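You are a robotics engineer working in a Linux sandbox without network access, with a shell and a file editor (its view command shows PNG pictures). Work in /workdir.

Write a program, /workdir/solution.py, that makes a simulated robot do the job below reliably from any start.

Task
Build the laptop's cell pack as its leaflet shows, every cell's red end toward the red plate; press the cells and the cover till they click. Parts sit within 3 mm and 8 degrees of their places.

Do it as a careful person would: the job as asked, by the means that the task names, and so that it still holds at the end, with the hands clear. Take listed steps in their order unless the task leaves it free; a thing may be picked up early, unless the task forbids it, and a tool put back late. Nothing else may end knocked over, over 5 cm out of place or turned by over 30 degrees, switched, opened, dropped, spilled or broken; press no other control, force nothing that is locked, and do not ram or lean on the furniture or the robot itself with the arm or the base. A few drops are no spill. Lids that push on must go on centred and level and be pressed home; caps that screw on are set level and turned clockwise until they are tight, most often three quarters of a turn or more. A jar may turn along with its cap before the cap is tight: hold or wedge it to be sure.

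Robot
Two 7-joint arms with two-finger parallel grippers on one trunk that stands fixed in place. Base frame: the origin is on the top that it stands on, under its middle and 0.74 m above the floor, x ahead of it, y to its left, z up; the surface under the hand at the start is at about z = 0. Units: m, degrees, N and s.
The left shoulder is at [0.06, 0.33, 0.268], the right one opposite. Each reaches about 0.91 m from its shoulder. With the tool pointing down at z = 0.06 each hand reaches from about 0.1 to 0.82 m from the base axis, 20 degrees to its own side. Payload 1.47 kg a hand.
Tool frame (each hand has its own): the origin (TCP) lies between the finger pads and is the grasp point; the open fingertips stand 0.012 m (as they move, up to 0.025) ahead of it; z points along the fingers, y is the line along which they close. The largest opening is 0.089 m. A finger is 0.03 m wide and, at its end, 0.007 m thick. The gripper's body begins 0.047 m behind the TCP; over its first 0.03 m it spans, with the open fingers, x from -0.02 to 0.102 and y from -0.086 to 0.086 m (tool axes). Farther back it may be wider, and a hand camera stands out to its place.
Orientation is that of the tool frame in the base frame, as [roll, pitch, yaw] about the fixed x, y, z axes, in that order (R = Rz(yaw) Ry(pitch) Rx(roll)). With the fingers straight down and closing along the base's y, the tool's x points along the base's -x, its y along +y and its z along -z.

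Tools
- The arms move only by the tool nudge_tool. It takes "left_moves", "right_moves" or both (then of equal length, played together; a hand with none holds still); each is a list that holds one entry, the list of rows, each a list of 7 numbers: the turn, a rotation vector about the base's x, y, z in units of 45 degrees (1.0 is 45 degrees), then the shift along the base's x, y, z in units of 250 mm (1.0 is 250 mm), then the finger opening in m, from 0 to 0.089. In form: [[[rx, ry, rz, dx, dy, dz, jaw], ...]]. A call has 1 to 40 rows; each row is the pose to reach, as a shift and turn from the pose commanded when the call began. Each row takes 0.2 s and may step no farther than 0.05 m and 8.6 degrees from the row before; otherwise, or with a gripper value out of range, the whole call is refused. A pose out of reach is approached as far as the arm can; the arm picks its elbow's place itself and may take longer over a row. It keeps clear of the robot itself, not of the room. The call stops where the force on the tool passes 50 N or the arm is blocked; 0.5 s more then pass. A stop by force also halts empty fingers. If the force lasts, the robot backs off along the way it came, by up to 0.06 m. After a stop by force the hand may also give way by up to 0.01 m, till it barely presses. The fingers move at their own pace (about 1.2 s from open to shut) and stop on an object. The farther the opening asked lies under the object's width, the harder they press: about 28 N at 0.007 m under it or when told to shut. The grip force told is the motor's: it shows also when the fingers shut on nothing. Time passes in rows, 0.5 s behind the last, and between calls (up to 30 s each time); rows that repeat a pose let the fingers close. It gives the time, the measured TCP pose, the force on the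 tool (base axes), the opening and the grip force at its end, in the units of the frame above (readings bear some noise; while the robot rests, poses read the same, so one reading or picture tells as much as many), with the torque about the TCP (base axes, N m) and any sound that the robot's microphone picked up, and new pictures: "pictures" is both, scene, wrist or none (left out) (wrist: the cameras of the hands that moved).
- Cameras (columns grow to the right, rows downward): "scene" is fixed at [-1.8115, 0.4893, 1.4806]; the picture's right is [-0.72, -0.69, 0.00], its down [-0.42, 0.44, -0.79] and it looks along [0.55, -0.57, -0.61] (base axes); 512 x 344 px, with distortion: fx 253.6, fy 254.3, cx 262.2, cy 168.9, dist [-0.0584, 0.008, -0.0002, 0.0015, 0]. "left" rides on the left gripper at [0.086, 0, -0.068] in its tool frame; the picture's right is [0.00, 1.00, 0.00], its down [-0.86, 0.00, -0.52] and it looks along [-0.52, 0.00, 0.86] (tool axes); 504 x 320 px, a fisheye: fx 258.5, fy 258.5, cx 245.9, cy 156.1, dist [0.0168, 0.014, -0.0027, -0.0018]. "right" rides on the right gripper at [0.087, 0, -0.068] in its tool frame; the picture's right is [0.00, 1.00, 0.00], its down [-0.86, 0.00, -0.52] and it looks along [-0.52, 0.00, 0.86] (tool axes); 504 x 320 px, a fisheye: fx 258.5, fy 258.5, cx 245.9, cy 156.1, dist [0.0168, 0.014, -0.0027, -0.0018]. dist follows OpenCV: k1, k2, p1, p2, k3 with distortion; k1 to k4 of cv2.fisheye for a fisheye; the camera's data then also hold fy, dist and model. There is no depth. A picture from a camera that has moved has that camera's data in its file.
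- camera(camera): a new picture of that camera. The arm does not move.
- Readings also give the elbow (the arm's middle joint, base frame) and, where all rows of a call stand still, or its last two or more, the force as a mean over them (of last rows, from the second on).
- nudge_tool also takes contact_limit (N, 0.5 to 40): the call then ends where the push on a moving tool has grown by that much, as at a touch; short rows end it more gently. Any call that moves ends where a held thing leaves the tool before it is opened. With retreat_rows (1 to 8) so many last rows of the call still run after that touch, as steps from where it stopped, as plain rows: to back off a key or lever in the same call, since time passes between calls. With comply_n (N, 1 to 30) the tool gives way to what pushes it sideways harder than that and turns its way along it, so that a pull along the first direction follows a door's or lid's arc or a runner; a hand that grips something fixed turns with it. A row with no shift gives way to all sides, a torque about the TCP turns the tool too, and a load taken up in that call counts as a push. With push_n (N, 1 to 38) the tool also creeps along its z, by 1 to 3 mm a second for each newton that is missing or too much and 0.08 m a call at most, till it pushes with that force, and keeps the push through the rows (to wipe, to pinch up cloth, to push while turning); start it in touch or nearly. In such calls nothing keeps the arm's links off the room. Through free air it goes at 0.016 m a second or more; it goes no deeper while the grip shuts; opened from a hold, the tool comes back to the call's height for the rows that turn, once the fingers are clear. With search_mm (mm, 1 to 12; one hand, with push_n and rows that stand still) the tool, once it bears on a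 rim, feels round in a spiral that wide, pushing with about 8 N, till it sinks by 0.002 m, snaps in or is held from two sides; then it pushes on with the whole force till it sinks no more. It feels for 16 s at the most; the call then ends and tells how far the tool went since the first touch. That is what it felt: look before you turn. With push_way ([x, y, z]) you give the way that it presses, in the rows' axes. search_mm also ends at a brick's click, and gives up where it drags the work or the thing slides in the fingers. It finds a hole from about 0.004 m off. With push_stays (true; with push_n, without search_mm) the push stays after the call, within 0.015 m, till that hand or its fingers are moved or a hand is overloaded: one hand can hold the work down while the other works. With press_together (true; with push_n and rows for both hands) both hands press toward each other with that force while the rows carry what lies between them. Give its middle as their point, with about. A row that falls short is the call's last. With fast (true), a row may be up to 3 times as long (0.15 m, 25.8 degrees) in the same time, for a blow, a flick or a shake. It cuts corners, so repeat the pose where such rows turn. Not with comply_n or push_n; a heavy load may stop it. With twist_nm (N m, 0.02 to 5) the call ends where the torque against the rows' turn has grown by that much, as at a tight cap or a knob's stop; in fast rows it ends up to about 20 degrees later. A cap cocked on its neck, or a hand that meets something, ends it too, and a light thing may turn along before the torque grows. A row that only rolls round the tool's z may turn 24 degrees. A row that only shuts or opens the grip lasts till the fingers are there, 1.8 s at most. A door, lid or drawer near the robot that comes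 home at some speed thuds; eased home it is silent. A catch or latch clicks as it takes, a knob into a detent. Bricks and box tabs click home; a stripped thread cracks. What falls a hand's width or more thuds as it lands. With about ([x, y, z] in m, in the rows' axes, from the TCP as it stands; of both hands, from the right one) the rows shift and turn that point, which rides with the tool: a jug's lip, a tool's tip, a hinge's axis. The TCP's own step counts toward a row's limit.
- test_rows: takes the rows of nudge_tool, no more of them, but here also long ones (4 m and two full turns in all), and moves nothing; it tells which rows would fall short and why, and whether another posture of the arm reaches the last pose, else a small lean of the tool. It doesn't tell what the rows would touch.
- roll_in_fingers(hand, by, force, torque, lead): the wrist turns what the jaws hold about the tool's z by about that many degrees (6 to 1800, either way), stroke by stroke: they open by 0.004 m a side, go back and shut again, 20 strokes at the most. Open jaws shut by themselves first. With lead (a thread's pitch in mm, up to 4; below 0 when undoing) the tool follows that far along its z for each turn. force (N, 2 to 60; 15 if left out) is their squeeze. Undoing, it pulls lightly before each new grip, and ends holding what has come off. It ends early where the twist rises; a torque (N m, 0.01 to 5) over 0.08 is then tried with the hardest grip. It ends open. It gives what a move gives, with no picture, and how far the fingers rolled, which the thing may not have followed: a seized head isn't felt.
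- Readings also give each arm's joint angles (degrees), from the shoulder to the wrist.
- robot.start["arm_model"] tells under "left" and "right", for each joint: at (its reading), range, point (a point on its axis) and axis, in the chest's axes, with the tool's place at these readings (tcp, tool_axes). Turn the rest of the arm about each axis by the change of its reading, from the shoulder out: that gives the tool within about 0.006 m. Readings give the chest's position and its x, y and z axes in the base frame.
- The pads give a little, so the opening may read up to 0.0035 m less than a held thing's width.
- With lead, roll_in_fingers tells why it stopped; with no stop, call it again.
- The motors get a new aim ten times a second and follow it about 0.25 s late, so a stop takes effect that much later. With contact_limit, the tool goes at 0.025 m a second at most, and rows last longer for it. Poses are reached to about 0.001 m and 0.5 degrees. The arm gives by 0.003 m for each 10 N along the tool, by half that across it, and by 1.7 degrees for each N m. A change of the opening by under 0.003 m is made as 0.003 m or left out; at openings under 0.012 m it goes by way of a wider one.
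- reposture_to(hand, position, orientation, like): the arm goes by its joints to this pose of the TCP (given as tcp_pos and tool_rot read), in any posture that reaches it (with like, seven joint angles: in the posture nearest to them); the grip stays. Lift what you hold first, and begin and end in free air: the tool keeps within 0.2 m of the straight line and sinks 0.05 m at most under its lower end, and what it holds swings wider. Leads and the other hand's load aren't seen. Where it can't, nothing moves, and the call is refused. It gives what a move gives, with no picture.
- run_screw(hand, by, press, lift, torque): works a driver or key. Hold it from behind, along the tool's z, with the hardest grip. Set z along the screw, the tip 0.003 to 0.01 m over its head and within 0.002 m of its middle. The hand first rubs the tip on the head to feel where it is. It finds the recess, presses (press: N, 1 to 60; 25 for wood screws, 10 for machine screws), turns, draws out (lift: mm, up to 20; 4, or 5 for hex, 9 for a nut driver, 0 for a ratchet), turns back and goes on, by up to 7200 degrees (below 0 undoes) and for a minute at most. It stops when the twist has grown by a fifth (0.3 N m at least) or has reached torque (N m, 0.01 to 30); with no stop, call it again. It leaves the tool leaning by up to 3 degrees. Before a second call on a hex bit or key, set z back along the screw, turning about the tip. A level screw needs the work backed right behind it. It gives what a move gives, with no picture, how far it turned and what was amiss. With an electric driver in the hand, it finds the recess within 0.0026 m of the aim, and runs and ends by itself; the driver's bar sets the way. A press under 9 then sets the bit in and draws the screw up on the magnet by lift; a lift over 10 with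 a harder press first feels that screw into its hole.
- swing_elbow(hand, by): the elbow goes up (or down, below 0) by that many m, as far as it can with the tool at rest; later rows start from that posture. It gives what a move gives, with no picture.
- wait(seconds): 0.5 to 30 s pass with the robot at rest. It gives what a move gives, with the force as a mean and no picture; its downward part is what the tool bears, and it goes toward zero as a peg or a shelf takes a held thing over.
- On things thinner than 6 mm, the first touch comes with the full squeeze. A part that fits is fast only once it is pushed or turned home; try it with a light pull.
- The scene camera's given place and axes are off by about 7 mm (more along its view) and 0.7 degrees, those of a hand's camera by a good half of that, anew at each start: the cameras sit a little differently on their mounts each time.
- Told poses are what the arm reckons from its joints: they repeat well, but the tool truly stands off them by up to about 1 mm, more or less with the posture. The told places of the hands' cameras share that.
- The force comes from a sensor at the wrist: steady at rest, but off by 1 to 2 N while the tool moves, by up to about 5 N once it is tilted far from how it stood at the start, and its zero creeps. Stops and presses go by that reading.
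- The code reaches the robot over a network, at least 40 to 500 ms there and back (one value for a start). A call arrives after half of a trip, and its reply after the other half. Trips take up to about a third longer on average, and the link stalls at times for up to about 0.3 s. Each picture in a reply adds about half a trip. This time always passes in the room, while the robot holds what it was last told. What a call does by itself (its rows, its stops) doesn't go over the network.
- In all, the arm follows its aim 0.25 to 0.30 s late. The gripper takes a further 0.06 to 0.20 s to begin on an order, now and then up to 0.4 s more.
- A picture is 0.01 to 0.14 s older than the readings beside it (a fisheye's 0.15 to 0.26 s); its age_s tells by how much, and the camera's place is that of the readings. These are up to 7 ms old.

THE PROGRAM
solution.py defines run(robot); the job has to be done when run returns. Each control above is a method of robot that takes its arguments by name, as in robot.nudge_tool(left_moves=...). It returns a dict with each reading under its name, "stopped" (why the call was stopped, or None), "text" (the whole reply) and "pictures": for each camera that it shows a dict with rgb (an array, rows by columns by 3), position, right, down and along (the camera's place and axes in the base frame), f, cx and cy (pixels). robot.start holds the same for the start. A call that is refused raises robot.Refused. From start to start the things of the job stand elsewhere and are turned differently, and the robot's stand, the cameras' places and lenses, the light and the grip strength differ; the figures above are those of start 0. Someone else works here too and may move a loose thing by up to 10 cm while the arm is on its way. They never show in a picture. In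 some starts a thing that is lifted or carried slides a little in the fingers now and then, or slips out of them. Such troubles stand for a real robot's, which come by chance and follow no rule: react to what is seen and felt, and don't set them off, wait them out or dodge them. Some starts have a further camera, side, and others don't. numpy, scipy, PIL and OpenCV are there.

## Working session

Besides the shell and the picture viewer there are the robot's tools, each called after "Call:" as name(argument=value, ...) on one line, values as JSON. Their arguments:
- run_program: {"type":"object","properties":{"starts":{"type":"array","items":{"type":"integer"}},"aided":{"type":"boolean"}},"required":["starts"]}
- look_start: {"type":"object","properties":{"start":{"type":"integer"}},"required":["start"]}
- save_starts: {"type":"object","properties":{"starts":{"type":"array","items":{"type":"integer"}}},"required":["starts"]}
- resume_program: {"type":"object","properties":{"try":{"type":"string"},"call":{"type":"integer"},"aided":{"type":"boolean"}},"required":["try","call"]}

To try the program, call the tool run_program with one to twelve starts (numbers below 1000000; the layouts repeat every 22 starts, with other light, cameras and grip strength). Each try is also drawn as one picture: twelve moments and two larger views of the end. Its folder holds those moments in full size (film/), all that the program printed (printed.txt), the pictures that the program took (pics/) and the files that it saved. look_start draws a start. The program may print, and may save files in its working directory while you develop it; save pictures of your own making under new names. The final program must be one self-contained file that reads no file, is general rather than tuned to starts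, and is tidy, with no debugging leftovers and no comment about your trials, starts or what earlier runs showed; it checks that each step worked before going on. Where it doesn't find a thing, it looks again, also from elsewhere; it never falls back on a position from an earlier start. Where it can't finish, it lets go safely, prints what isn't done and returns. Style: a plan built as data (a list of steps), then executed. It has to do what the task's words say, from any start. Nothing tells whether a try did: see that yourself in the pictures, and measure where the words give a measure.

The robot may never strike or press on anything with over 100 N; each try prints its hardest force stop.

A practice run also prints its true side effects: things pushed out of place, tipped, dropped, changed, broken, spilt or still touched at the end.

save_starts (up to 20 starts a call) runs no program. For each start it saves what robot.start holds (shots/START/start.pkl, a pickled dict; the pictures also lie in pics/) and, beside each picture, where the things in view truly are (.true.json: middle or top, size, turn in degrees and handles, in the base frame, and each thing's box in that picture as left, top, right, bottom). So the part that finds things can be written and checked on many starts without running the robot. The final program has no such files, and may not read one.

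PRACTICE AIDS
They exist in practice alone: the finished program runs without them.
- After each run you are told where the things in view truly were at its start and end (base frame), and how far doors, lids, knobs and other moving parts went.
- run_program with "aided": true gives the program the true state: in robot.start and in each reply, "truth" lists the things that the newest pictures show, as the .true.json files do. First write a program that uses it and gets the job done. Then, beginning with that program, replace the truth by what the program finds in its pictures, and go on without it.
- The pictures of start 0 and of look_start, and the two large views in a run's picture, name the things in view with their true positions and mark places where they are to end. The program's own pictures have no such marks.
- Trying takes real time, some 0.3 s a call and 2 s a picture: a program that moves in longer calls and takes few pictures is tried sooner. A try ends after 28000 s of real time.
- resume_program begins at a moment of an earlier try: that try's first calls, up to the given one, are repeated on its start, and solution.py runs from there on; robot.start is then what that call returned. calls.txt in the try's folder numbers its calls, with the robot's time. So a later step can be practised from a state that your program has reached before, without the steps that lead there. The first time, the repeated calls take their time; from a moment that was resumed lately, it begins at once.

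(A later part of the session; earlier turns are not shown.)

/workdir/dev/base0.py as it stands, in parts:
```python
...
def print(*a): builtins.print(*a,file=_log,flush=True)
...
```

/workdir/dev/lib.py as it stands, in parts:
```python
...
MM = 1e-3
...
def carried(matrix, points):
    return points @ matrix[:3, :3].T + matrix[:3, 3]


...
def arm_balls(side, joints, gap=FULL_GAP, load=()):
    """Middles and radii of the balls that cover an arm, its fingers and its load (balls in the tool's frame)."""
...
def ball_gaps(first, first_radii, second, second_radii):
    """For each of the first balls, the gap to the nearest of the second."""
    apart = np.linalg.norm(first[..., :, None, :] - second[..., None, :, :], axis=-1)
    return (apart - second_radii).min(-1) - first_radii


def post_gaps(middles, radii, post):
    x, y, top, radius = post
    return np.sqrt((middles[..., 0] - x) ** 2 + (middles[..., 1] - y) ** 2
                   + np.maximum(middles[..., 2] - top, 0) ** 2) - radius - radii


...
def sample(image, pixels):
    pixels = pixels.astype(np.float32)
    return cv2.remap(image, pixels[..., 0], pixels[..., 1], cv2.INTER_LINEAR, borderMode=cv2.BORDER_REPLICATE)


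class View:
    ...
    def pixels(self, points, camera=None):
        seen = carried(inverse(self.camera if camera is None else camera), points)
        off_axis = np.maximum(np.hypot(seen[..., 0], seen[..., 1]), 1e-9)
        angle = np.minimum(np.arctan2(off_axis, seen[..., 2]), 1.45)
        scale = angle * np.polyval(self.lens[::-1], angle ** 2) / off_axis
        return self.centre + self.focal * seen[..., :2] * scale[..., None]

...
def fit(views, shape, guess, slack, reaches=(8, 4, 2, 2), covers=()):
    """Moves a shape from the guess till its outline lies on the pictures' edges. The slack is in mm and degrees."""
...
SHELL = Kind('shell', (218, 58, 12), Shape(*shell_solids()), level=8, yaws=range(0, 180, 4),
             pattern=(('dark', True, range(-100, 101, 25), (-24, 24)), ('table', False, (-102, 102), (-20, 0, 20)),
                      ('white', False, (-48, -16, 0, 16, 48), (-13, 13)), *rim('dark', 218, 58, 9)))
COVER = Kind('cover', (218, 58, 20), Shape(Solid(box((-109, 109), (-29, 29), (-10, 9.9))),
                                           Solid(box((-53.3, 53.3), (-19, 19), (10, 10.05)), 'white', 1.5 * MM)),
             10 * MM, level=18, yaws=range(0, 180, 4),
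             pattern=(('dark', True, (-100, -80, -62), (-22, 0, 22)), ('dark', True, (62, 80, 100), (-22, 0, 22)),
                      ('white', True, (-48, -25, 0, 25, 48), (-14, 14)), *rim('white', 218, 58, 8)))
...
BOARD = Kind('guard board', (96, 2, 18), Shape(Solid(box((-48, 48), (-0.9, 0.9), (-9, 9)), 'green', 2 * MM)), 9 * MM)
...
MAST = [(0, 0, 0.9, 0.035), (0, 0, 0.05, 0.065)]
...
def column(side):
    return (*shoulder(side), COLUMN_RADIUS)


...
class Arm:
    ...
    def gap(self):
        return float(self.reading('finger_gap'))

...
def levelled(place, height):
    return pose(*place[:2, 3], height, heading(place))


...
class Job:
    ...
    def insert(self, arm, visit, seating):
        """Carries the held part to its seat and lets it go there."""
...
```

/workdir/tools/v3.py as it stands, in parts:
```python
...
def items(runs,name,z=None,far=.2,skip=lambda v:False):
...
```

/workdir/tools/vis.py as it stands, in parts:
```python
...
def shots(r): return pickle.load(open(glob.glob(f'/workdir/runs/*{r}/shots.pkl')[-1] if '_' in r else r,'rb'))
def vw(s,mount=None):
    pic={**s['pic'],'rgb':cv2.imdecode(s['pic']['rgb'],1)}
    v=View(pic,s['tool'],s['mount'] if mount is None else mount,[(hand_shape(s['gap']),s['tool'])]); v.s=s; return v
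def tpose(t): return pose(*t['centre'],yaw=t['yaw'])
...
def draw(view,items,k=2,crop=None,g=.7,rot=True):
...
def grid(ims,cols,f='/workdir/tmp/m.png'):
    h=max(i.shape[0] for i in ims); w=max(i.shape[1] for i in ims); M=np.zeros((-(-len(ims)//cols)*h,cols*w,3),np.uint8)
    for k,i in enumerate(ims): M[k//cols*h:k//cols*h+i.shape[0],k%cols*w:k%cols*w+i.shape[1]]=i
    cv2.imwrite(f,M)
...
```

```bash
cd /workdir; cat > tools/lg.sh <<'EOF'
#!/bin/bash
# lg.sh run 'step regex' [n] [all]: the log from the first such step on
f=$(ls -d /workdir/runs/*$1 | tail -1)/log.txt
if [ -n "$4" ]; then awk "/== STEP $2/{p=1} p" $f; else awk "/== STEP $2/{p=1} p" $f | grep -v '^  #'; fi | cut -c1-190 | head -${3:-40}
EOF
chmod +x tools/lg.sh; tools/lg.sh 019_start17 cover 60 all; echo; tools/lg.sh 019_start0 guard 14 all; echo; tools/lg.sh 019_start2 cover 36 all; grep -h '!!\|REFUSED' runs/019_*/log.txt | sort | uniq -c | cut -c1-200
```

```text
== STEP cover cpu 40
 take cover (363.4 -82.3 10.0|88.6) right grasp (0.0 0.0 18.0|-0.0) lean -0 0 open 76 cost 0.0 0.5 ['0.7']
  #299 t541 rep r J[ 50  -2 -11 143  -1  39 -49] off 0 -> [363.7 -82.6  97.9] g0.0 F[0.3 0.4 0.4]  
  #300 t542 nud r d[0. 0. 0.] r0.0 n1 -> [363.4 -82.5  97.8] g75.9 F[0.2 0.3 0.3]  
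  #301 t543 nud r d[0. 0. 0.] r0.0 n1 PIC78 -> [363.4 -82.5  97.8] g75.9 F[0.  0.3 0.4]  
   track cover True (363.3 -87.4 10.0|88.7) p-0.0 ERR[-1.4 -0.3 0.0|179.7] tilt0 0.87/196
  #302 t545 nud r d[ -0.16  -5.12 -38.  ] r0.1 n4 PIC79 -> [363.1 -87.7  59.9] g75.9 F[0.2 0.4 0.1]  
   track cover False (363.3 -87.4 10.0|88.7) p-0.0 ERR[59.0 72.1 0.0|179.7] tilt0 0.47/392
   track cover False (363.3 -87.4 10.0|88.7) p-0.0 ERR[59.0 72.1 0.0|179.7] tilt0 0.11/196
 recover
 search
  #303 t547 rep r J[ 50 -10  -6 125  -1  64 -44] off 1 -> [364.1 -37.4 240.1] g75.9 F[0.  0.1 0.3]  
  #304 t548 nud r d[0. 0. 0.] r0.0 n1 PIC80 -> [364.5 -37.6 239.9] g75.9 F[-0.2  0.2  0.3]  
   register cover ['(433.0 -146.2 10.0|89.0)'] 
!! TROUBLE in take : the cover is not where it was
== STEP cover cpu 40
 take cover (433.0 -146.2 10.0|89.0) right grasp (0.0 0.0 18.0|-0.0) lean -0 0 open 76 cost 0.0 2.6 ['0.7']
  #305 t550 rep r J[ 41   2 -15 138   1  40 -64] off 2 -> [ 433.1 -146.    98.1] g75.9 F[0.2 0.1 0.2]  
  #306 t551 nud r d[0. 0. 0.] r0.0 n1 -> [ 433.  -145.9   98. ] g75.9 F[0.1 0.6 0.4]  
  #307 t552 nud r d[0. 0. 0.] r0.0 n1 PIC81 -> [ 433.  -145.9   98. ] g75.9 F[0.1 0.3 0.4]  
   track cover True (433.6 -149.2 10.0|89.1) p-0.0 ERR[-1.2 0.3 0.0|-179.9] tilt0 0.87/196
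  #308 t553 nud r d[  0.69  -3.07 -38.  ] r0.0 n4 PIC82 -> [ 433.7 -149.3   60. ] g75.9 F[ 0.3 -0.2  0.5]  
   track cover True (433.7 -149.4 10.0|89.1) p-0.0 ERR[-1.4 0.3 0.0|-179.9] tilt0 0.86/392
  #309 t554 nud r d[  0.03  -0.14 -12.  ] r0.0 n1 -> [ 433.8 -149.4   48.4] g75.9 F[0.1 0.4 0.3]  
  #310 t556 nud r d[  0.   0. -20.] r0.0 n7 lim4 -> [ 433.6 -149.4   28.2] g75.9 F[0.1 0.2 0.3]  
  #311 t558 nud r d[0. 0. 0.] r0.0 n1 -> [ 433.4 -149.4   28.2] g58.1 F[0.3 0.3 0.8]  
  #312 t559 nud r d[ 0.  0. 15.] r0.0 n3 -> [ 433.8 -149.5   42.9] g58.1 F[0.2 0.  0.1]  
  #313 t560 nud r d[ 0.  0. 55.] r0.0 n2 -> [ 433.4 -149.9   98.3] g58.1 F[-0.2  0.2 -0.3]  
 insert
  #314 t566 rep r J[ 47 -32  25 165  18  47 148] off 1 -> [157.8 -76.9 113.4] g58.1 F[ 0.4  0.3 -0.1]  
  #315 t566 nud r d[0. 0. 0.] r0.0 n1 PIC83 -> [157.9 -76.8 113.5] g58.1 F[ 0.1  0.4 -0.3]  
   track shell True (268.1 -81.6 0.0|-92.4) p-0.0 ERR[-0.4 0.1 0.0|-0.4] tilt0 0.91/483
  #316 t569 rep r J[ 38  -3   0 141   0  42 130] off 2 -> [377.  -85.7 113.5] g58.1 F[ 0.1  0.3 -0.5]  
  #317 t571 nud r d[0. 0. 0.] r0.0 n1 PIC84 -> [378.  -85.7 113.3] g58.1 F[ 0.1  0.3 -0.3]  
   track shell True (267.5 -82.1 0.0|-92.2) p-0.0 ERR[0.1 -0.5 0.0|-0.2] tilt0 0.87/417
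  #318 t574 rep r J[ 43 -16   7 156   3  40 140] off 2 -> [268.6 -81.1 104.1] g58.1 F[ 0.1  0.2 -0.1]  
  #319 t575 nud r d[0. 0. 0.] r0.0 n1 PIC85 -> [267.5 -82.1 103.9] g58.1 F[ 0.3  0.3 -0.1]  
   hold [0.1 -0.1 -0.6|p-0.9 y-0.0] 1.00/196 spread [0.3  0.04 0.39 0.   0.14 0.08] book ERR[-0.8 0.5 0.7|179.9] tilt0
  #320 t577 nud r d[ -0.39  -0.48 -35.  ] r0.0 n4 PIC86 -> [267.4 -82.   69. ] g58.1 F[ 0.2  0.1 -0.2]  
   hold [0.1 -0.1 -0.6|p-0.9 y-0.0] 1.00/196 spread [0.3  0.04 0.39 0.   0.14 0.08] book ERR[-0.9 0.4 -0.2|179.9] tilt0
  #321 t578 nud r d[  0.   0. -18.] r0.0 n3 -> [267.2 -82.1  50.9] g58.1 F[0.3 0.  0.2]  
  #322 t582 nud r d[  0.   0. -19.] r0.0 n13 lim3 -> [267.7 -81.8  34.4] g58.1 F[0.  0.1 0.9]  STOP stopped in row 13 (right hand): the force on the tool changed by as much as was asked; the
  #323 t583 nud r d[0. 0. 0.] r0.0 n1 -> [267.6 -81.8  34.4] g68.3 F[-0.1  0.1  0. ]  
  #324 t584 nud r d[ 0.  0. 35.] r0.0 n4 PIC87 -> [267.2 -82.2  69.4] g68.3 F[0.5 0.1 0.1]  
   seated [-0.4 -0.2 -0.2|p-1.3 y0.0] 1.00/196 ERR[0.1 -0.5 -0.5|179.8] tilt0
 press
  #325 t586 nud r d[0. 0. 0.] r0.0 n1 -> [267.2 -82.2  69.3] g0.0 F[0.3 0.4 0.1]  
  #326 t588 nud r d[ -0.2   -0.32 -13.4 ] r0.1 n3 -> [266.9 -82.7  56.6] g0.0 F[0.2 0.3 0.4]  
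  #327 t590 nud r d[  0.   0. -10.] r0.0 n7 lim3 -> [267.7 -82.2  49.9] g0.0 F[0.3 0.2 0.8]  STOP stopped in row 6 (right hand): the force on the tool changed by as much as was asked; the co
  #328 t591 nud r d[ 0.   0.  -1.2] r0.0 n3 -> [267.8 -82.   49.8] g0.0 F[-0.1  0.1  2.7]  
  #329 t592 nud r d[ 0.   0.  -1.2] r0.0 n3 -> [268.  -81.7  49.7] g0.0 F[0.4 0.6 4.5]  
  #330 t594 nud r d[ 0.   0.  -1.2] r0.0 n3 -> [268.  -81.7  49.6] g0.0 F[-0.2  0.   6.7]  
  #331 t595 nud r d[ 0.   0.  -1.2] r0.0 n3 -> [267.9 -81.7  49.5] g0.0 F[-1.  -0.8  9.4]  
  #332 t596 nud r d[ 0.   0.  -1.2] r0.0 n3 -> [268.2 -81.4  49.3] g0.0 F[-2.6 -2.5 15. ]  
  #333 t598 nud r d[ 0.   0.  -1.2] r0.0 n3 -> [268.5 -80.9  49.3] g0.0 F[-3.1 -3.2 17.8]  
  #334 t599 nud r d[ 0.   0.  -1.2] r0.0 n3 -> [268.9 -80.7  49.2] g0.0 F[-4.2 -2.4 20. ]  
  #335 t600 nud r d[ 0.   0.  -1.2] r0.0 n3 -> [269.  -80.4  49.1] g0.0 F[-3.3 -3.1 21.7]  
  #336 t602 nud r d[ 0.   0.  -1.2] r0.0 n3 -> [269.1 -80.4  48.4] g0.0 F[-3.8 -4.2 23.1] snap 
  #337 t604 nud r d[-0.2   0.08 20.9 ] r0.2 n5 -> [267.3 -82.7  59.8] g0.0 F[0.1 0.2 0.3]  
  #338 t605 nud r d[ 0.  0. 50.] r0.0 n2 -> [267.  -82.9 110.5] g0.0 F[0.1 0.7 0.8]  

== STEP guard board cpu 30
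  #114 t240 rep l J[ 48 -36  14 145  10  70 101] off 2 -> [182.8  53.  246. ] g12.8 F[-0.2 -0.1 -0.4]  
  #115 t242 rep l J[ 51 -60  19 139  17 100 154] off 4 -> [ 59.2 130.  340.3] g12.8 F[-0.2 -0.1 -0.2]  
  #116 t245 rep r J[ 33 -22 -16 141  -8  60 -85] off 1 -> [ 406.1 -234.9  214.5] g88.8 F[ 0.1 -0.3 -0.3]  
  #117 t248 rep r J[ 30  -9  -6 154  -2  34  -6] off 2 -> [ 369.8 -188.8   79.6] g88.8 F[ 0.5 -0.4 -0.2]  
  #118 t249 nud r d[0. 0. 0.] r0.0 n1 PIC41 -> [ 369.9 -188.8   79.9] g88.8 F[ 0.4 -0.3 -0.3]  
   track board rack True (326.2 -215.4 0.0|122.1) p-0.0 ERR[0.1 0.9 0.0|-179.9] tilt0 0.72/88
  #119 t250 rep r J[ 30  -9  -6 155  -2  34  -6] off 2 -> [ 368.7 -188.7   80.2] g88.8 F[ 0.2 -0.3 -0.3]  
  #120 t251 nud r d[0. 0. 0.] r0.0 n1 PIC42 -> [ 368.7 -188.7   80.2] g88.8 F[ 0.2 -0.2 -0.3]  
   track board rack True (325.9 -215.7 0.0|121.9) p-0.0 ERR[0.0 1.3 0.0|179.9] tilt0 0.59/116 0.65/88
  #121 t255 rep r J[ -4 -22  31 164  19  37 158] off 0 -> [ 325.6 -216.2   79.8] g88.8 F[ 0.5 -0.2 -0.4]  
  #122 t256 nud r d[0. 0. 0.] r0.0 n1 PIC43 -> [ 325.7 -216.    79.9] g88.8 F[ 0.5 -0.1 -0.4]  
   track board rack True (327.8 -215.1 0.0|122.2) p-0.0 ERR[-0.5 -0.6 0.0|-179.8] tilt0 0.67/116 0.97/88
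   racked []

== STEP cover cpu 47
 take cover (470.3 69.0 10.0|85.8) right grasp (0.0 0.0 18.0|180.0) lean -0 0 open 76 cost 0.0 1.3 ['3.7']
  #422 t650 rep l J[  51   24 -100  143 -109  -13  -46] off 1 -> [396.2 611.9 123.5] g0.0 F[ 0.7  1.3 -0.1]  
  #423 t652 rep l J[ 43  -3 -81 124 -87  37 -74] off 2 -> [463.6 756.5 297.7] g0.0 F[2.3 2.6 0.2]  
  #424 t654 rep l J[  31  -29  -59  105  -65   84 -101] off 0 -> [301.4 789.  433.3] g0.0 F[1.9 1.2 0.3]  
  #425 t657 rep l J[  18  -54  -38   86  -43  133 -129] off 1 -> [ 59.7 650.3 499.9] g0.0 F[-0.1 -0.1 -0.4]  
  #426 t660 rep r J[ 53   0 -20  96  -6  82 -12] off 1 -> [480.5 -83.8 361. ] g0.0 F[ 0.2  0.  -0.7]  
  #427 t665 rep r J[ 52  28  -9 102   6  51 135] off 0 -> [470.4  69.1  98.5] g0.0 F[ 0.  -0.1 -0.8]  
  #428 t668 nud r d[0. 0. 0.] r0.0 n1 -> [470.   69.3  98.1] g75.6 F[ 0.   0.  -1.2]  
  #429 t669 nud r d[0. 0. 0.] r0.0 n1 PIC76 -> [470.2  69.2  98.3] g75.6 F[ 0.2 -0.1 -1.1]  
   track cover True (467.8 73.5 10.0|85.7) p-0.0 ERR[3.6 -1.5 0.0|179.7] tilt0 0.97/196
  #430 t670 nud r d[ -2.54   4.46 -38.  ] r0.1 n4 PIC77 -> [468.   72.7  60. ] g75.6 F[ 0.1  0.2 -1.2]  
   track cover True (467.7 73.4 10.0|85.7) p-0.0 ERR[3.6 -1.4 0.0|179.7] tilt0 0.98/392
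  #431 t671 nud r d[ -0.12   0.04 -12.  ] r0.0 n1 -> [468.5  73.3  48.3] g75.6 F[ 0.   0.1 -1.1]  
  #432 t673 nud r d[ -0.13   0.   -20.  ] r0.0 n7 lim4 -> [467.6  73.7  27.7] g75.6 F[-0.2 -0.2 -1. ]  
  #433 t675 nud r d[0. 0. 0.] r0.0 n1 -> [467.6  73.8  28.2] g58.0 F[ 0.   0.2 -0.3]  
  #434 t676 nud r d[ 0.  0. 15.] r0.0 n3 -> [467.5  73.8  42.7] g58.0 F[-0.1  0.2 -1. ]  
  #435 t677 nud r d[ 0.  0. 55.] r0.0 n2 -> [466.6  73.2  98.3] g58.0 F[-0.2  0.2 -1.5]  
 insert
  #436 t680 rep r J[60 45 -4 71  2 64 62] off 1 -> [418.4 226.3 110.4] g58.0 F[ 0.  -0.1 -1.4]  
  #437 t682 rep r J[ 67  62   3  40  -3  78 -11] off 4 -> [322.2 330.6 113.8] g58.0 F[-0.1 -0.2 -1.6]  
  #438 t683 nud r d[0. 0. 0.] r0.0 n1 PIC78 -> [322.3 331.  114. ] g58.0 F[ 0.  -0.2 -1.3]  
   track shell True (210.1 348.0 0.0|-99.9) p-0.0 ERR[2.5 -2.5 0.0|-0.9] tilt0 0.64/474
  #439 t684 rep r J[75 56  4 53 -3 71 -1] off 2 -> [214.6 349.6 103.8] g58.0 F[ 0.3 -0.2 -1.5]  
  #440 t685 nud r d[0. 0. 0.] r0.0 n1 PIC79 -> [213.8 350.2 104. ] g58.0 F[ 0.   0.1 -1. ]  
   hold [-1.2 -0.2 1.8|p0.4 y-0.2] 1.00/196 spread [0.26 0.04 0.35 0.   0.13 0.07] book ERR[2.4 0.3 0.8|179.9] tilt0
  #441 t687 nud r d[ -3.96  -2.35 -35.  ] r0.1 n4 PIC80 -> [210.1 347.3  68.6] g58.0 F[ 0.1 -0.1 -1. ]  
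   hold [-1.2 -0.2 1.8|p0.4 y-0.2] 1.00/196 spread [0.26 0.04 0.35 0.   0.13 0.07] book ERR[3.3 0.7 0.4|179.9] tilt0
  #442 t688 nud r d[  0.   0. -18.] r0.0 n3 -> [210.2 347.1  50. ] g58.0 F[ 0.   0.2 -1. ]  
  #443 t690 nud r d[  0.   0. -19.] r0.0 n13 lim3 -> [211.  348.1  48.9] g58.0 F[ 0.2 -0.2  0. ]  STOP stopped in row 5 (right hand): the force on the tool changed by as much as was asked; t
  #444 t690 nud r d[0.  0.  1.8] r0.0 n1 -> [211.  348.   50.7] g58.0 F[ 0.1  0.4 -0.9]  
  #445 t691 nud r d[-0.78  0.55  0.  ] r0.2 n2 -> [209.8 348.5  50.2] g58.0 F[ 0.2  0.2 -1.3]  
  #446 t693 nud r d[  0.   0. -19.] r0.0 n13 lim3 -> [210.2 348.9  48.9] g58.0 F[ 0.1  0.1 -0.4]  STOP stopped in row 4 (right hand): the force on the tool changed by as much as was asked; t
  #447 t694 nud r d[0.  0.  1.8] r0.0 n1 -> [209.8 348.3  50.7] g58.0 F[ 0.2  0.  -1.2]  
  #448 t695 nud r d[-0.32 -2.22  0.  ] r0.2 n2 -> [209.5 346.1  50.6] g58.0 F[ 0.   0.1 -1.2]  
  #449 t696 nud r d[  0.   0. -19.] r0.0 n13 lim3 -> [210.  346.9  48.6] g58.0 F[-0.1  0.   0. ]  STOP stopped in row 5 (right hand): the force on the tool changed by as much as was asked; t
     10 !! TROUBLE in advance : no guard board was found
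     10 !! TROUBLE in insert : the cover does not go in
      1 !! TROUBLE in take : the cover is not where it was
      1 !! TROUBLE in take : the fingers met something beside the cell
      2 !! TROUBLE in travel : the right arm does not get to its posture
      1 #142 reposture_to REFUSED it found no way there; nothing moved [ 73. -46. -54. 162.  92. -28. -86.]
      1 #167 reposture_to REFUSED it found no way there; nothing moved [  60.  -46.  -62.  158.   88.  -32. -105.]
      1 #290 reposture_to REFUSED it found no way there; nothing moved [ 37. -21. -50. 146.  70. -10.  35.]
      1 #293 reposture_to REFUSED it found no way there; nothing moved [ 49. -35. -55. 153.  96. -36.  -7.]
      1 #34 reposture_to REFUSED it found no way there; nothing moved [  50.   79.   83.   49.  -77.   92. -162.]
      1 #36 reposture_to REFUSED it found no way there; nothing moved [  50.   79.   83.   49.  -77.   92. -162.]
      1 #371 reposture_to REFUSED it found no way there; nothing moved [ 24. -38. -37. 164. 107. -18.  67.]
      1 #38 reposture_to REFUSED it found no way there; nothing moved [  50.   79.   83.   49.  -77.   92. -162.]
      1 #40 reposture_to REFUSED it found no way there; nothing moved [  50.   79.   83.   49.  -77.   92. -162.]
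      1 #42 reposture_to REFUSED it found no way there; nothing moved [  50.   79.   83.   49.  -77.   92. -162.]
      1 #43 reposture_to REFUSED it found no way there; nothing moved [  51.   76.   77.   50.  -72.   90. -162.]
      1 #45 reposture_to REFUSED it found no way there; nothing moved [  50.   79.   83.   49.  -77.   92. -162.]
      1 #47 reposture_to REFUSED it found no way there; nothing moved [  50.   79.   83.   49.  -77.   92. -162.]
      1 #49 reposture_to REFUSED it found no way there; nothing moved [  50.   79.   83.   49.  -77.   92. -162.]
      1 #51 reposture_to REFUSED it found no way there; nothing moved [  50.   79.   83.   49.  -77.   92. -162.]
      1 #52 reposture_to REFUSED it found no way there; nothing moved [  50.   77.   79.   50.  -74.   90. -162.]
      1 #53 reposture_to REFUSED it found no way there; nothing moved [  50.   79.   83.   49.  -77.   92. -162.]
      1 #54 reposture_to REFUSED it found no way there; nothing moved [  50.   77.   79.   50.  -74.   90. -162.]
      1 #61 reposture_to REFUSED it found no way there; nothing moved [  54.   68.   58.   51.  -53.   82. -166.]
      1 #63 reposture_to REFUSED it found no way there; nothing moved [  54.   68.   58.   51.  -53.   82. -166.]
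      1 #65 reposture_to REFUSED it found no way there; nothing moved [  54.   68.   58.   51.  -53.   82. -166.]
      1 #67 reposture_to REFUSED it found no way there; nothing moved [  54.   68.   58.   51.  -53.   82. -166.]
      1 #69 reposture_to REFUSED it found no way there; nothing moved [  54.   68.   58.   51.  -53.   82. -166.]
      1 #71 reposture_to REFUSED it found no way there; nothing moved [  54.   68.   58.   51.  -53.   82. -166.]
      1 #72 reposture_to REFUSED it found no way there; nothing moved [  55.   67.   54.   51.  -49.   80. -164.]
      1 #73 reposture_to REFUSED it found no way there; nothing moved [  54.   68.   58.   51.  -53.   82. -166.]
      1 #74 reposture_to REFUSED it found no way there; nothing moved [  55.   67.   54.   51.  -49.   80. -164.]
      1 #75 reposture_to REFUSED it found no way there; nothing moved [  54.   68.   58.   51.  -53.   82. -166.]
      1 #76 reposture_to REFUSED it found no way there; nothing moved [  55.   67.   54.   51.  -49.   80. -164.]
      1 #98 reposture_to REFUSED it found no way there; nothing moved [ 81. -39. -46. 161.  98. -34. -73.]
```

```bash
cd /workdir && grep -v '^  #\|REFUSED' runs/019_start2/log.txt | grep 'calib\|track shell\|STEP\|TROUBLE\|room' | cut -c1-170 | head -60; cat > tools/b0.py <<'EOF'
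import sys; sys.path.insert(0,'/workdir/tools')
from vis import *
S=shots('019_start0'); ims=[]
for i in (41,43):
    s=S[i]; v=vw(s); t=[t for t in s['truth'] if 'guard' in t['name']][0]
    ims.append(draw(v,[(BOARD.shape,tpose(t),())],k=3,crop=(640,400)))
S=shots('019_start2')
for i in (78,):
    s=S[i]; v=vw(s); t=[t for t in s['truth'] if 'shell' in t['name']][0]
    ims.append(draw(v,[(SHELL.shape,levelled(tpose(t),0),())],k=2,crop=(640,400)))
S=shots('019_start17')
s=S[78]; v=vw(s); t=[t for t in s['truth'] if 'cover' in t['name']][0]
ims.append(draw(v,[(COVER.shape,tpose(t),())],k=2,crop=(640,400)))
grid(ims,2)
EOF
python3 tools/b0.py
```

```text
   room [0.79 0.98] ['(507.0 -315.0 0.0|-90.0)', '(543.0 252.0 0.0|-86.0)']
   calibrated left True [3.97 0.73 3.7 ] [-0.35  0.05  1.03] (213.4 349.6 0.0|-98.9) 0.90/324 0.90/275 0.93/368
!! TROUBLE in travel : the right arm does not get to its posture
   calibrated right False [-0. -0.  0.] [0. 0. 0.] (212.5 350.2 0.0|-98.6) 0.41/300 0.72/271 0.94/273 0.91/388
!! TROUBLE in travel : the right arm does not get to its posture
   calibrated right False [-0. -0.  0.] [0. 0. 0.] (212.8 350.0 0.0|-98.7) 0.39/304 0.71/273 0.93/269 0.91/388
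== STEP red plate cpu 23
   track shell True (214.0 349.1 0.0|-98.8) p-0.0 ERR[0.7 1.2 0.0|-0.8] tilt0 0.90/365
   track shell True (214.3 349.1 0.0|-98.9) p-0.0 ERR[0.7 1.4 0.0|-0.9] tilt0 0.93/316
   track shell True (214.1 349.5 0.0|-99.0) p-0.0 ERR[0.3 1.2 0.0|-1.0] tilt0 0.93/320
== STEP black plate cpu 24
   track shell True (212.6 349.2 0.0|-99.1) p-0.0 ERR[0.8 -0.3 0.0|-1.1] tilt0 0.91/424
   track shell True (212.3 349.1 0.0|-99.1) p-0.0 ERR[1.0 -0.5 0.0|-1.1] tilt0 0.96/362
   track shell True (212.3 348.7 0.0|-99.1) p-0.0 ERR[1.4 -0.5 0.0|-1.1] tilt0 0.96/368
== STEP first white plate cpu 25
   track shell True (213.6 348.7 0.0|-99.1) p-0.0 ERR[1.2 0.8 0.0|-1.1] tilt0 0.78/489
   track shell True (213.6 348.7 0.0|-99.1) p-0.0 ERR[1.2 0.8 0.0|-1.1] tilt0 0.81/456
   track shell True (213.4 348.2 0.0|-99.0) p-0.0 ERR[0.8 0.5 0.0|0.0] tilt0 0.82/455
== STEP second white plate cpu 26
   track shell True (212.9 348.0 0.0|-99.2) p-0.0 ERR[1.0 0.0 0.0|-0.2] tilt0 0.81/562
   track shell True (213.0 347.9 0.0|-99.2) p-0.0 ERR[1.1 0.2 0.0|-0.2] tilt0 0.82/525
   track shell True (212.3 347.3 0.0|-99.2) p-0.0 ERR[0.6 0.4 0.0|-0.2] tilt0 0.83/524
== STEP guard board cpu 26
   track shell True (211.4 347.2 0.0|-99.0) p-0.0 ERR[0.9 -0.5 0.0|0.0] tilt0 0.68/486
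   track shell True (211.3 347.3 0.0|-99.0) p-0.0 ERR[0.8 -0.6 0.0|-0.0] tilt0 0.55/357
   track shell True (210.6 348.7 0.0|-99.2) p-0.0 ERR[1.3 -0.2 0.0|-0.2] tilt0 0.64/409
== STEP cell 1 cpu 28
   track shell True (211.4 348.6 0.0|-99.3) p-0.0 ERR[1.3 0.6 0.0|-0.3] tilt0 0.67/327
   track shell True (211.1 348.5 0.0|-99.3) p-0.0 ERR[1.5 0.3 0.0|-0.3] tilt0 0.58/339
   track shell True (211.4 348.4 0.0|-99.1) p-0.0 ERR[1.5 0.7 0.0|-0.1] tilt0 0.54/367
== STEP cell 2 cpu 30
   track shell True (211.0 348.7 0.0|-99.1) p-0.0 ERR[1.3 0.2 0.0|-0.1] tilt0 0.69/340
   track shell True (210.9 348.6 0.0|-99.1) p-0.0 ERR[1.4 0.1 0.0|-0.1] tilt0 0.68/328
   track shell True (211.5 348.7 0.0|-98.9) p-0.0 ERR[1.4 -0.3 0.0|0.1] tilt0 0.50/471
== STEP cell 3 cpu 33
   track shell True (211.8 350.2 0.0|-99.6) p-0.0 ERR[-0.1 -0.2 0.0|-0.6] tilt0 0.74/196
   track shell True (211.7 350.6 0.0|-99.5) p-0.0 ERR[-0.5 -0.4 0.0|-0.5] tilt0 0.79/273
   track shell True (212.1 350.6 0.0|-99.5) p-0.0 ERR[-0.7 -0.0 0.0|-0.5] tilt0 0.75/479
== STEP cell 4 cpu 37
!! TROUBLE in take : the fingers met something beside the cell
== STEP cell 4 cpu 39
   track shell True (212.9 348.6 0.0|-99.4) p-0.0 ERR[1.2 1.1 0.0|-0.4] tilt0 0.68/308
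   track shell True (213.1 348.7 0.0|-99.6) p-0.0 ERR[1.1 1.3 0.0|-0.6] tilt0 0.57/304
   track shell True (213.5 348.9 0.0|-99.9) p-0.0 ERR[0.8 1.7 0.0|-0.9] tilt0 0.57/360
== STEP cell 5 cpu 41
   track shell True (211.7 348.6 0.0|-99.5) p-0.0 ERR[1.4 -0.1 0.0|-0.5] tilt0 0.74/437
   track shell True (211.7 348.8 0.0|-99.5) p-0.0 ERR[1.2 -0.1 0.0|-0.5] tilt0 0.82/340
   track shell True (211.4 348.3 0.0|-99.3) p-0.0 ERR[1.7 -0.3 0.0|-0.3] tilt0 0.77/442
== STEP cell 6 cpu 45
   track shell True (213.4 350.3 0.0|-99.2) p-0.0 ERR[-0.5 1.3 0.0|-0.2] tilt0 0.66/485
   track shell True (213.3 350.1 0.0|-99.3) p-0.0 ERR[-0.3 1.3 0.0|-0.3] tilt0 0.67/262
   track shell True (214.1 350.4 0.0|-100.0) p-0.0 ERR[-0.5 1.0 0.0|-1.0] tilt0 0.81/484
== STEP cover cpu 47
   track shell True (210.1 348.0 0.0|-99.9) p-0.0 ERR[2.5 -2.5 0.0|-0.9] tilt0 0.64/474
!! TROUBLE in insert : the cover does not go in
== STEP cover cpu 49
   track shell True (210.6 349.7 0.0|-100.0) p-0.0 ERR[0.7 -2.4 0.0|-1.0] tilt0 0.63/435
!! TROUBLE in insert : the cover does not go in
== STEP cover cpu 50
   track shell True (210.3 349.0 0.0|-100.0) p-0.0 ERR[1.5 -2.5 0.0|-1.0] tilt0 0.57/448
```

View /workdir/tmp/m.png

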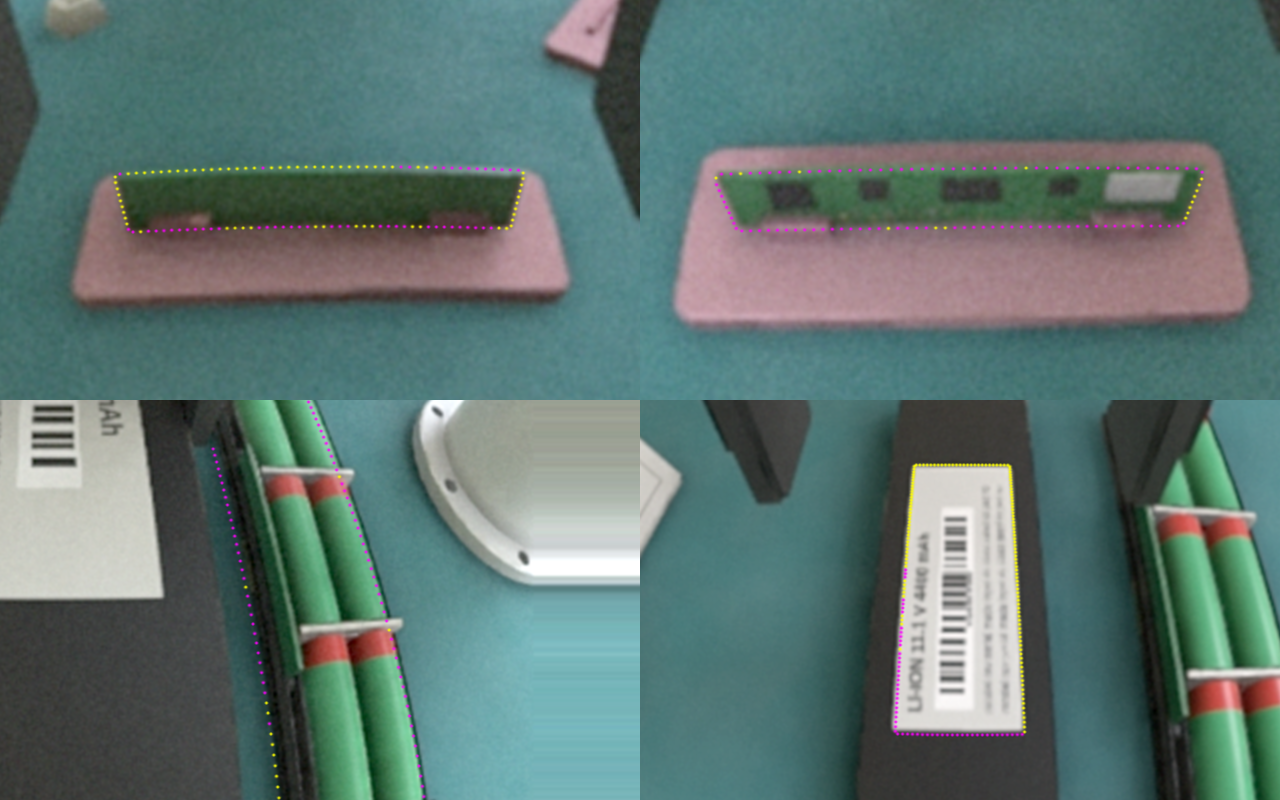

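```bash
cd /workdir && sed -n '/^  #2[0-9] /,/^  #47 /p' runs/019_start2/log.txt | grep -v 'nud' | cut -c1-130 | head -40; cat > tools/r0.py <<'EOF'
import sys; sys.path.insert(0,'/workdir/tools')
from vis import *
import re
# clearance parts of accepted and refused postures
for run in sys.argv[1:]:
    J={'l':None,'r':None}; gap={'l':.089,'r':.089}; last=None; acc=[]
    S=shots(run); J['l'],J['r']=S[0]['joints']
    for line in open(glob.glob(f'/workdir/runs/*{run}/log.txt')[-1]):
        m=re.match(r'  #(\d+) t\d+ rep (.) J\[(.*?)\].* g([\d.]+)',line); r=re.match(r'#(\d+) reposture_to REFUSED.*\[(.*?)\]',line)
        if m: h=m[2]; q=np.radians(list(map(float,m[3].split()))); J[h]=q; gap[h]=float(m[4])/1e3; last=h
        elif r: h=last; q=np.radians(list(map(float,r[2].split())))
        else: continue
        side={'l':'left','r':'right'}[h]; o='r' if h=='l' else 'l'; os={'l':'left','r':'right'}[o]
        mid,rad=arm_balls(side,q,gap[h])
        g=dict(mast=min(post_gaps(mid,rad,p).min() for p in MAST),ocol=post_gaps(mid,rad,column(os)).min(),own=post_gaps(mid[7:],rad[7:],column(side)).min(),
               self=ball_gaps(mid[12:],rad[12:],mid[:7],rad[:7]).min(),other=ball_gaps(mid,rad,*arm_balls(os,J[o],gap[o])).min(),hf=ball_gaps(mid[19:],rad[19:],mid[7:12],rad[7:12]).min())
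        if r or min(g.values())<.02: print('REF' if r else 'ok ',(m or r)[1],h,np.degrees(q).round().astype(int),' '.join('%s %.0f'%(k,v*1e3) for k,v in g.items() if v<.06))
EOF
python3 tools/r0.py 019_start2 019_start17 019_start0 | awk '{k=$0; sub(/^(REF|ok ) [0-9]+/,"",k); if(!(k in s)) print; s[k]=1}' | head -50
```

```text
  #20 t51 rep l J[ -50  -28   23  153 -116  -11   62] off 4 -> [446.  431.1 206.1] g88.8 F[0.6 1.5 0.3]  
  #21 t53 rep l J[ -58  -26   36  161 -157  -43   40] off 0 -> [213.5 353.5  99.8] g88.8 F[ 0.3 -0.1 -0.4]  
  #23 t56 rep l J[ -38  -35   18  165 -126  -18   32] off 3 -> [367.3 353.5 146.8] g88.8 F[-0.1  1.2 -0.3]  
  #24 t57 rep l J[-13 -42  -4 168 -98  10  28] off 1 -> [423.7 399.6 228. ] g88.8 F[ 0.6  2.2 -0.1]  
  #25 t58 rep l J[  7 -50 -22 172 -68  35  23] off 1 -> [382.5 427.  194.7] g88.8 F[ 0.7  1.5 -0.2]  
  #26 t60 rep l J[ 27 -57 -39 176 -37  60  16] off 3 -> [265.5 339.3  99.9] g88.8 F[ 0.4  0.2 -0.4]  
  #28 t63 rep l J[ 20 -66 -48 176 -46  69  64] off 3 -> [249.1 388.5 100.6] g88.8 F[ 0.2 -0.2  0.1]  
   calibrated left True [3.97 0.73 3.7 ] [-0.35  0.05  1.03] (213.4 349.6 0.0|-98.9) 0.90/324 0.90/275 0.93/368
  #30 t67 rep l J[  1 -72 -44 148 -48  95 -28] off 2 -> [152.6 593.  243.4] g88.8 F[ 0.6  0.1 -0.1]  
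  #31 t70 rep l J[ -19  -77  -43  121  -50  120 -122] off 5 -> [-100.5  606.7  339.9] g88.8 F[ 0.7 -0.2 -0.3]  
  #32 t72 rep r J[  44   22   36   85  -30   86 -139] off 0 -> [299.5 167.8 273.4] g88.8 F[0.1 0.  0.1]  
  #33 t73 rep r J[  45   54   58   60  -59   89 -153] off 3 -> [315.4 289.7 200.6] g88.8 F[0.1 0.4 0.1]  
#34 reposture_to REFUSED it found no way there; nothing moved [  50.   79.   83.   49.  -77.   92. -162.]
  #35 t74 rep r J[  48   65   67   55  -65   89 -158] off 3 -> [257.5 327.3 151.9] g88.8 F[0.2 0.1 0.1]  
#36 reposture_to REFUSED it found no way there; nothing moved [  50.   79.   83.   49.  -77.   92. -162.]
  #37 t75 rep r J[  49   70   71   53  -68   89 -160] off 4 -> [231.7 340.5 127.2] g88.8 F[0.3 0.2 0.5]  
#38 reposture_to REFUSED it found no way there; nothing moved [  50.   79.   83.   49.  -77.   92. -162.]
  #39 t77 rep r J[  50   72   71   52  -67   88 -162] off 6 -> [221.3 345.7 114.4] g88.8 F[0.  0.1 0.4]  
#40 reposture_to REFUSED it found no way there; nothing moved [  50.   79.   83.   49.  -77.   92. -162.]
  #41 t78 rep r J[  51   73   71   51  -66   87 -163] off 6 -> [215.3 348.  107.6] g88.8 F[ 0.  -0.3  0.4]  
#42 reposture_to REFUSED it found no way there; nothing moved [  50.   79.   83.   49.  -77.   92. -162.]
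#43 reposture_to REFUSED it found no way there; nothing moved [  51.   76.   77.   50.  -72.   90. -162.]
  #44 t79 rep r J[  49   74   74   51  -76   85 -160] off 5 -> [257.2 362.2 112.8] g88.8 F[ 0.  -0.6  0.1]  
#45 reposture_to REFUSED it found no way there; nothing moved [  50.   79.   83.   49.  -77.   92. -162.]
  #46 t80 rep r J[  50   75   75   51  -73   87 -161] off 4 -> [234.4 355.7 105.9] g88.8 F[ 0.4 -0.2  0.2]  
#47 reposture_to REFUSED it found no way there; nothing moved [  50.   79.   83.   49.  -77.   92. -162.]
  #48 t81 rep r J[  50   75   76   50  -72   88 -162] off 4 -> [223.3 353.3 102.7] g88.8 F[0.4 0.4 0.2]  
#49 reposture_to REFUSED it found no way there; nothing moved [  50.   79.   83.   49.  -77.   92. -162.]
  #50 t82 rep r J[  50   76   76   50  -71   88 -162] off 4 -> [216.9 351.7 101.2] g88.8 F[-0.1  0.   0.3]  
#51 reposture_to REFUSED it found no way there; nothing moved [  50.   79.   83.   49.  -77.   92. -162.]
#52 reposture_to REFUSED it found no way there; nothing moved [  50.   77.   79.   50.  -74.   90. -162.]
#53 reposture_to REFUSED it found no way there; nothing moved [  50.   79.   83.   49.  -77.   92. -162.]
#54 reposture_to REFUSED it found no way there; nothing moved [  50.   77.   79.   50.  -74.   90. -162.]
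!! TROUBLE in travel : the right arm does not get to its posture
  #55 t84 rep r J[  46   71   58   47  -56   82 -119] off 3 -> [322.  322.3  83.3] g88.8 F[0.1 0.  0.3]  
  #56 t89 rep r J[ 61  61  28  49 -26  75  92] off 2 -> [262.3 342.   99.9] g88.8 F[0.1 0.  0. ]  
  #58 t93 rep r J[ 68  58  20  52 -18  72  38] off 1 -> [212.7 351.6  99.6] g88.8 F[0.4 0.1 0.1]  
   calibrated right False [-0. -0.  0.] [0. 0. 0.] (212.5 350.2 0.0|-98.6) 0.41/300 0.72/271 0.94/273 0.91/388
  #60 t96 rep r J[ 58  54  24  51 -29  63 -13] off 2 -> [347.8 368.1 183.2] g88.8 F[ 0.2 -0.3  0.1]  
#61 reposture_to REFUSED it found no way there; nothing moved [  54.   68.   58.   51.  -53.   82. -166.]
ok  21 l [ -58  -26   36  161 -157  -43   40] own 8 self 11
REF 34 r [  50   79   83   49  -77   92 -162] ocol 11 other 53
ok  39 r [  50   72   71   52  -67   88 -162] ocol 14 other 50
ok  41 r [  51   73   71   51  -66   87 -163] ocol 5 other 46
REF 43 r [  51   76   77   50  -72   90 -162] ocol 2 other 44
ok  48 r [  50   75   76   50  -72   88 -162] ocol 20 other 55
ok  50 r [  50   76   76   50  -71   88 -162] ocol 15 other 53
REF 52 r [  50   77   79   50  -74   90 -162] ocol 11 other 52
REF 61 r [  54   68   58   51  -53   82 -166] ocol 3 other 43
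ok  64 r [  56   63   46   52  -44   76 -128] ocol 19 other 31
ok  68 r [  56   65   50   51  -46   78 -158] ocol 18 other 42
ok  70 r [  56   66   50   51  -46   79 -163] ocol 11 other 42
REF 72 r [  55   67   54   51  -49   80 -164] ocol 6 other 42
REF 98 l [ 81 -39 -46 161  98 -34 -73] 
REF 142 l [ 73 -46 -54 162  92 -28 -86] 
ok  145 l [  81  -47  -49  166  139  -57 -120] own 19
REF 167 l [  60  -46  -62  158   88  -32 -105] 
REF 290 l [ 37 -21 -50 146  70 -10  35] 
REF 293 l [ 49 -35 -55 153  96 -36  -7] 
REF 371 l [ 24 -38 -37 164 107 -18  67] 
ok  467 r [76 55  3 55 -3 70 -2] mast 48 ocol 15
ok  495 r [77 56  0 54  0 71 -2] mast 45 ocol 20
ok  607 r [78 56 -1 53  1 71 -3] mast 41 ocol 15
ok  635 r [77 55  1 54 -1 70 -2] mast 45 ocol 17
ok  663 r [76 56  3 54 -2 71 -2] mast 47 ocol 12
ok  691 r [76 56  2 54 -2 71 -2] mast 48 ocol 20
```

```bash
cd /workdir && grep -h '   hold' runs/019_start17/log.txt runs/019_start2/log.txt | awk 'NR%2==0' | sed 's/spread \[[^]]*\]//' | cut -c1-100 | head -26; cat > tools/b1.py <<'EOF'
import sys; sys.path.insert(0,'/workdir/tools')
from vis import *
ims=[]
for run,idx in (('019_start17',(78,81,82,87)),('019_start2',(76,77))):
    S=shots(run)
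    for i in idx:
        s=S[i]; v=vw(s); t=[t for t in s['truth'] if 'cover' in t['name']][0]
        f=fit([v],COVER.shape,tpose(t),(10,10,0,0,0,5))
        X,Y=np.meshgrid(np.arange(-60,60,.25),np.arange(22,-22,-.25))
        P=carried(f.place,np.stack([X,Y,0*X+10],-1)*MM)
        im=sample(v.rgb,v.pixels(P)); ims.append(np.clip(im[...,::-1],0,255).astype(np.uint8))
        g=im.mean(-1)[:,(abs(X[0])<45)].mean(1); print(run,i,(g[16:-16].reshape(-1,8).mean(1)/np.median(g[16:-16])*100).round().astype(int))
grid(ims,2)
EOF
python3 tools/b1.py
```

```text
   hold [-1.7 0.4 0.2|p-0.1 y-0.1] 0.97/34  book ERR[1.3 -0.5 -0.2|0.3] tilt1
   hold [0.8 0.1 -0.1|p0.1 y0.1] 0.61/38  book ERR[-0.8 0.1 0.3|0.0] tilt1
   hold [-1.7 0.3 0.2|p-0.2 y-0.0] 0.91/34  book ERR[0.7 0.2 0.1|-0.2] tilt0
   hold [-1.7 0.3 0.2|p-0.2 y-0.0] 0.97/34  book ERR[0.8 -0.1 0.2|-0.3] tilt0
   hold [0.3 0.6 0.0|p0.0 y0.1] 1.00/46  book ERR[-0.3 -0.2 -0.5|-0.3] tilt1
   hold [-0.6 0.0 0.8|p0.4 y0.0] 0.90/51  book ERR[-0.2 0.4 0.5|-0.0] tilt0
   hold [-0.9 0.1 0.9|p-0.3 y0.1] 0.76/50  book ERR[0.6 0.1 -0.3|-0.3] tilt3
   hold [-0.7 0.0 0.5|p0.5 y0.1] 0.96/49  book ERR[-0.6 -0.0 0.8|-0.3] tilt0
   hold [-0.7 0.0 -0.0|p0.5 y-0.0] 0.72/50  book ERR[-1.3 -0.0 2.7|-0.4] tilt2
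   hold [0.5 -0.1 0.8|p-0.2 y-0.0] 0.94/51  book ERR[0.7 -0.0 -0.3|-0.4] tilt0
   hold [-0.6 -0.1 0.7|p-0.4 y0.1] 0.72/50  book ERR[0.2 -0.6 0.1|0.2] tilt3
   hold [0.1 -0.1 -0.6|p-0.9 y-0.0] 1.00/196  book ERR[-0.9 0.4 -0.2|179.9] tilt0
   hold [-1.4 -1.0 0.1|p-0.0 y-0.3] 0.85/27  book ERR[1.0 -0.6 -0.7|0.3] tilt1
   hold [2.9 -1.3 -0.3|p0.4 y0.2] 0.64/39  book ERR[-0.2 -0.7 -0.8|-0.1] tilt2
   hold [-1.0 -1.2 0.1|p0.0 y-0.1] 0.81/31  book ERR[0.8 -0.1 -0.3|-0.3] tilt0
   hold [-1.3 -1.0 0.1|p-0.2 y0.1] 0.62/37  book ERR[1.6 -1.1 0.1|-0.3] tilt2
   hold [-1.4 0.1 0.0|p0.0 y-0.3] 0.98/52  book ERR[4.8 0.3 -0.4|-0.1] tilt1
   hold [-1.2 -0.3 0.4|p-0.5 y-0.3] 0.98/50  book ERR[0.2 0.8 4.3|-0.4] tilt4
   hold [-0.7 -0.3 0.2|p-0.6 y0.3] 0.82/50  book ERR[1.0 0.6 2.5|-0.1] tilt2
   hold [-0.3 0.9 0.4|p-0.4 y-0.6] 0.90/51  book ERR[-0.0 -0.8 -0.4|0.3] tilt9
   hold [-0.9 -0.2 0.1|p0.8 y-0.2] 0.63/60  book ERR[-0.3 0.8 4.2|-0.4] tilt55
   hold [0.3 -1.0 0.3|p-0.5 y-1.0] 0.82/56  book ERR[1.6 -0.3 0.3|-0.3] tilt3
   hold [-0.2 0.8 0.2|p-0.4 y-0.5] 0.86/51  book ERR[-0.4 0.3 -0.1|-0.4] tilt4
   hold [-1.2 -0.2 1.8|p0.4 y-0.2] 1.00/196  book ERR[3.3 0.7 0.4|179.9] tilt0
   hold [-1.2 -0.2 1.8|p0.3 y-0.2] 1.00/196  book ERR[2.7 0.8 0.6|-179.9] tilt0
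   hold [-1.2 -0.2 1.8|p0.3 y-0.3] 1.00/196  book ERR[3.0 0.2 0.6|-180.0] tilt0
019_start17 78 [104  95  83  94 105 110  90  83  83  85 109 112 105  91 102 101  93 108]
019_start17 81 [105  96  84  94 106 110  91  84  84  86 110 113 106  91 102 100  93 108]
019_start17 82 [104  95  83  93 104 110  89  83  83  86 110 109 105  90 102 101  93 109]
019_start17 87 [113 102  90  98 109 113  92  85  84  86 107 109 103  88  99  97  88 103]
019_start2 76 [106  94  84  97 107 112  90  83  83  84 109 112 107  92 100 104  90 107]
019_start2 77 [104  91  83  96 105 111  86  82  82  83 110 111 106  91 100 105  92 109]
```

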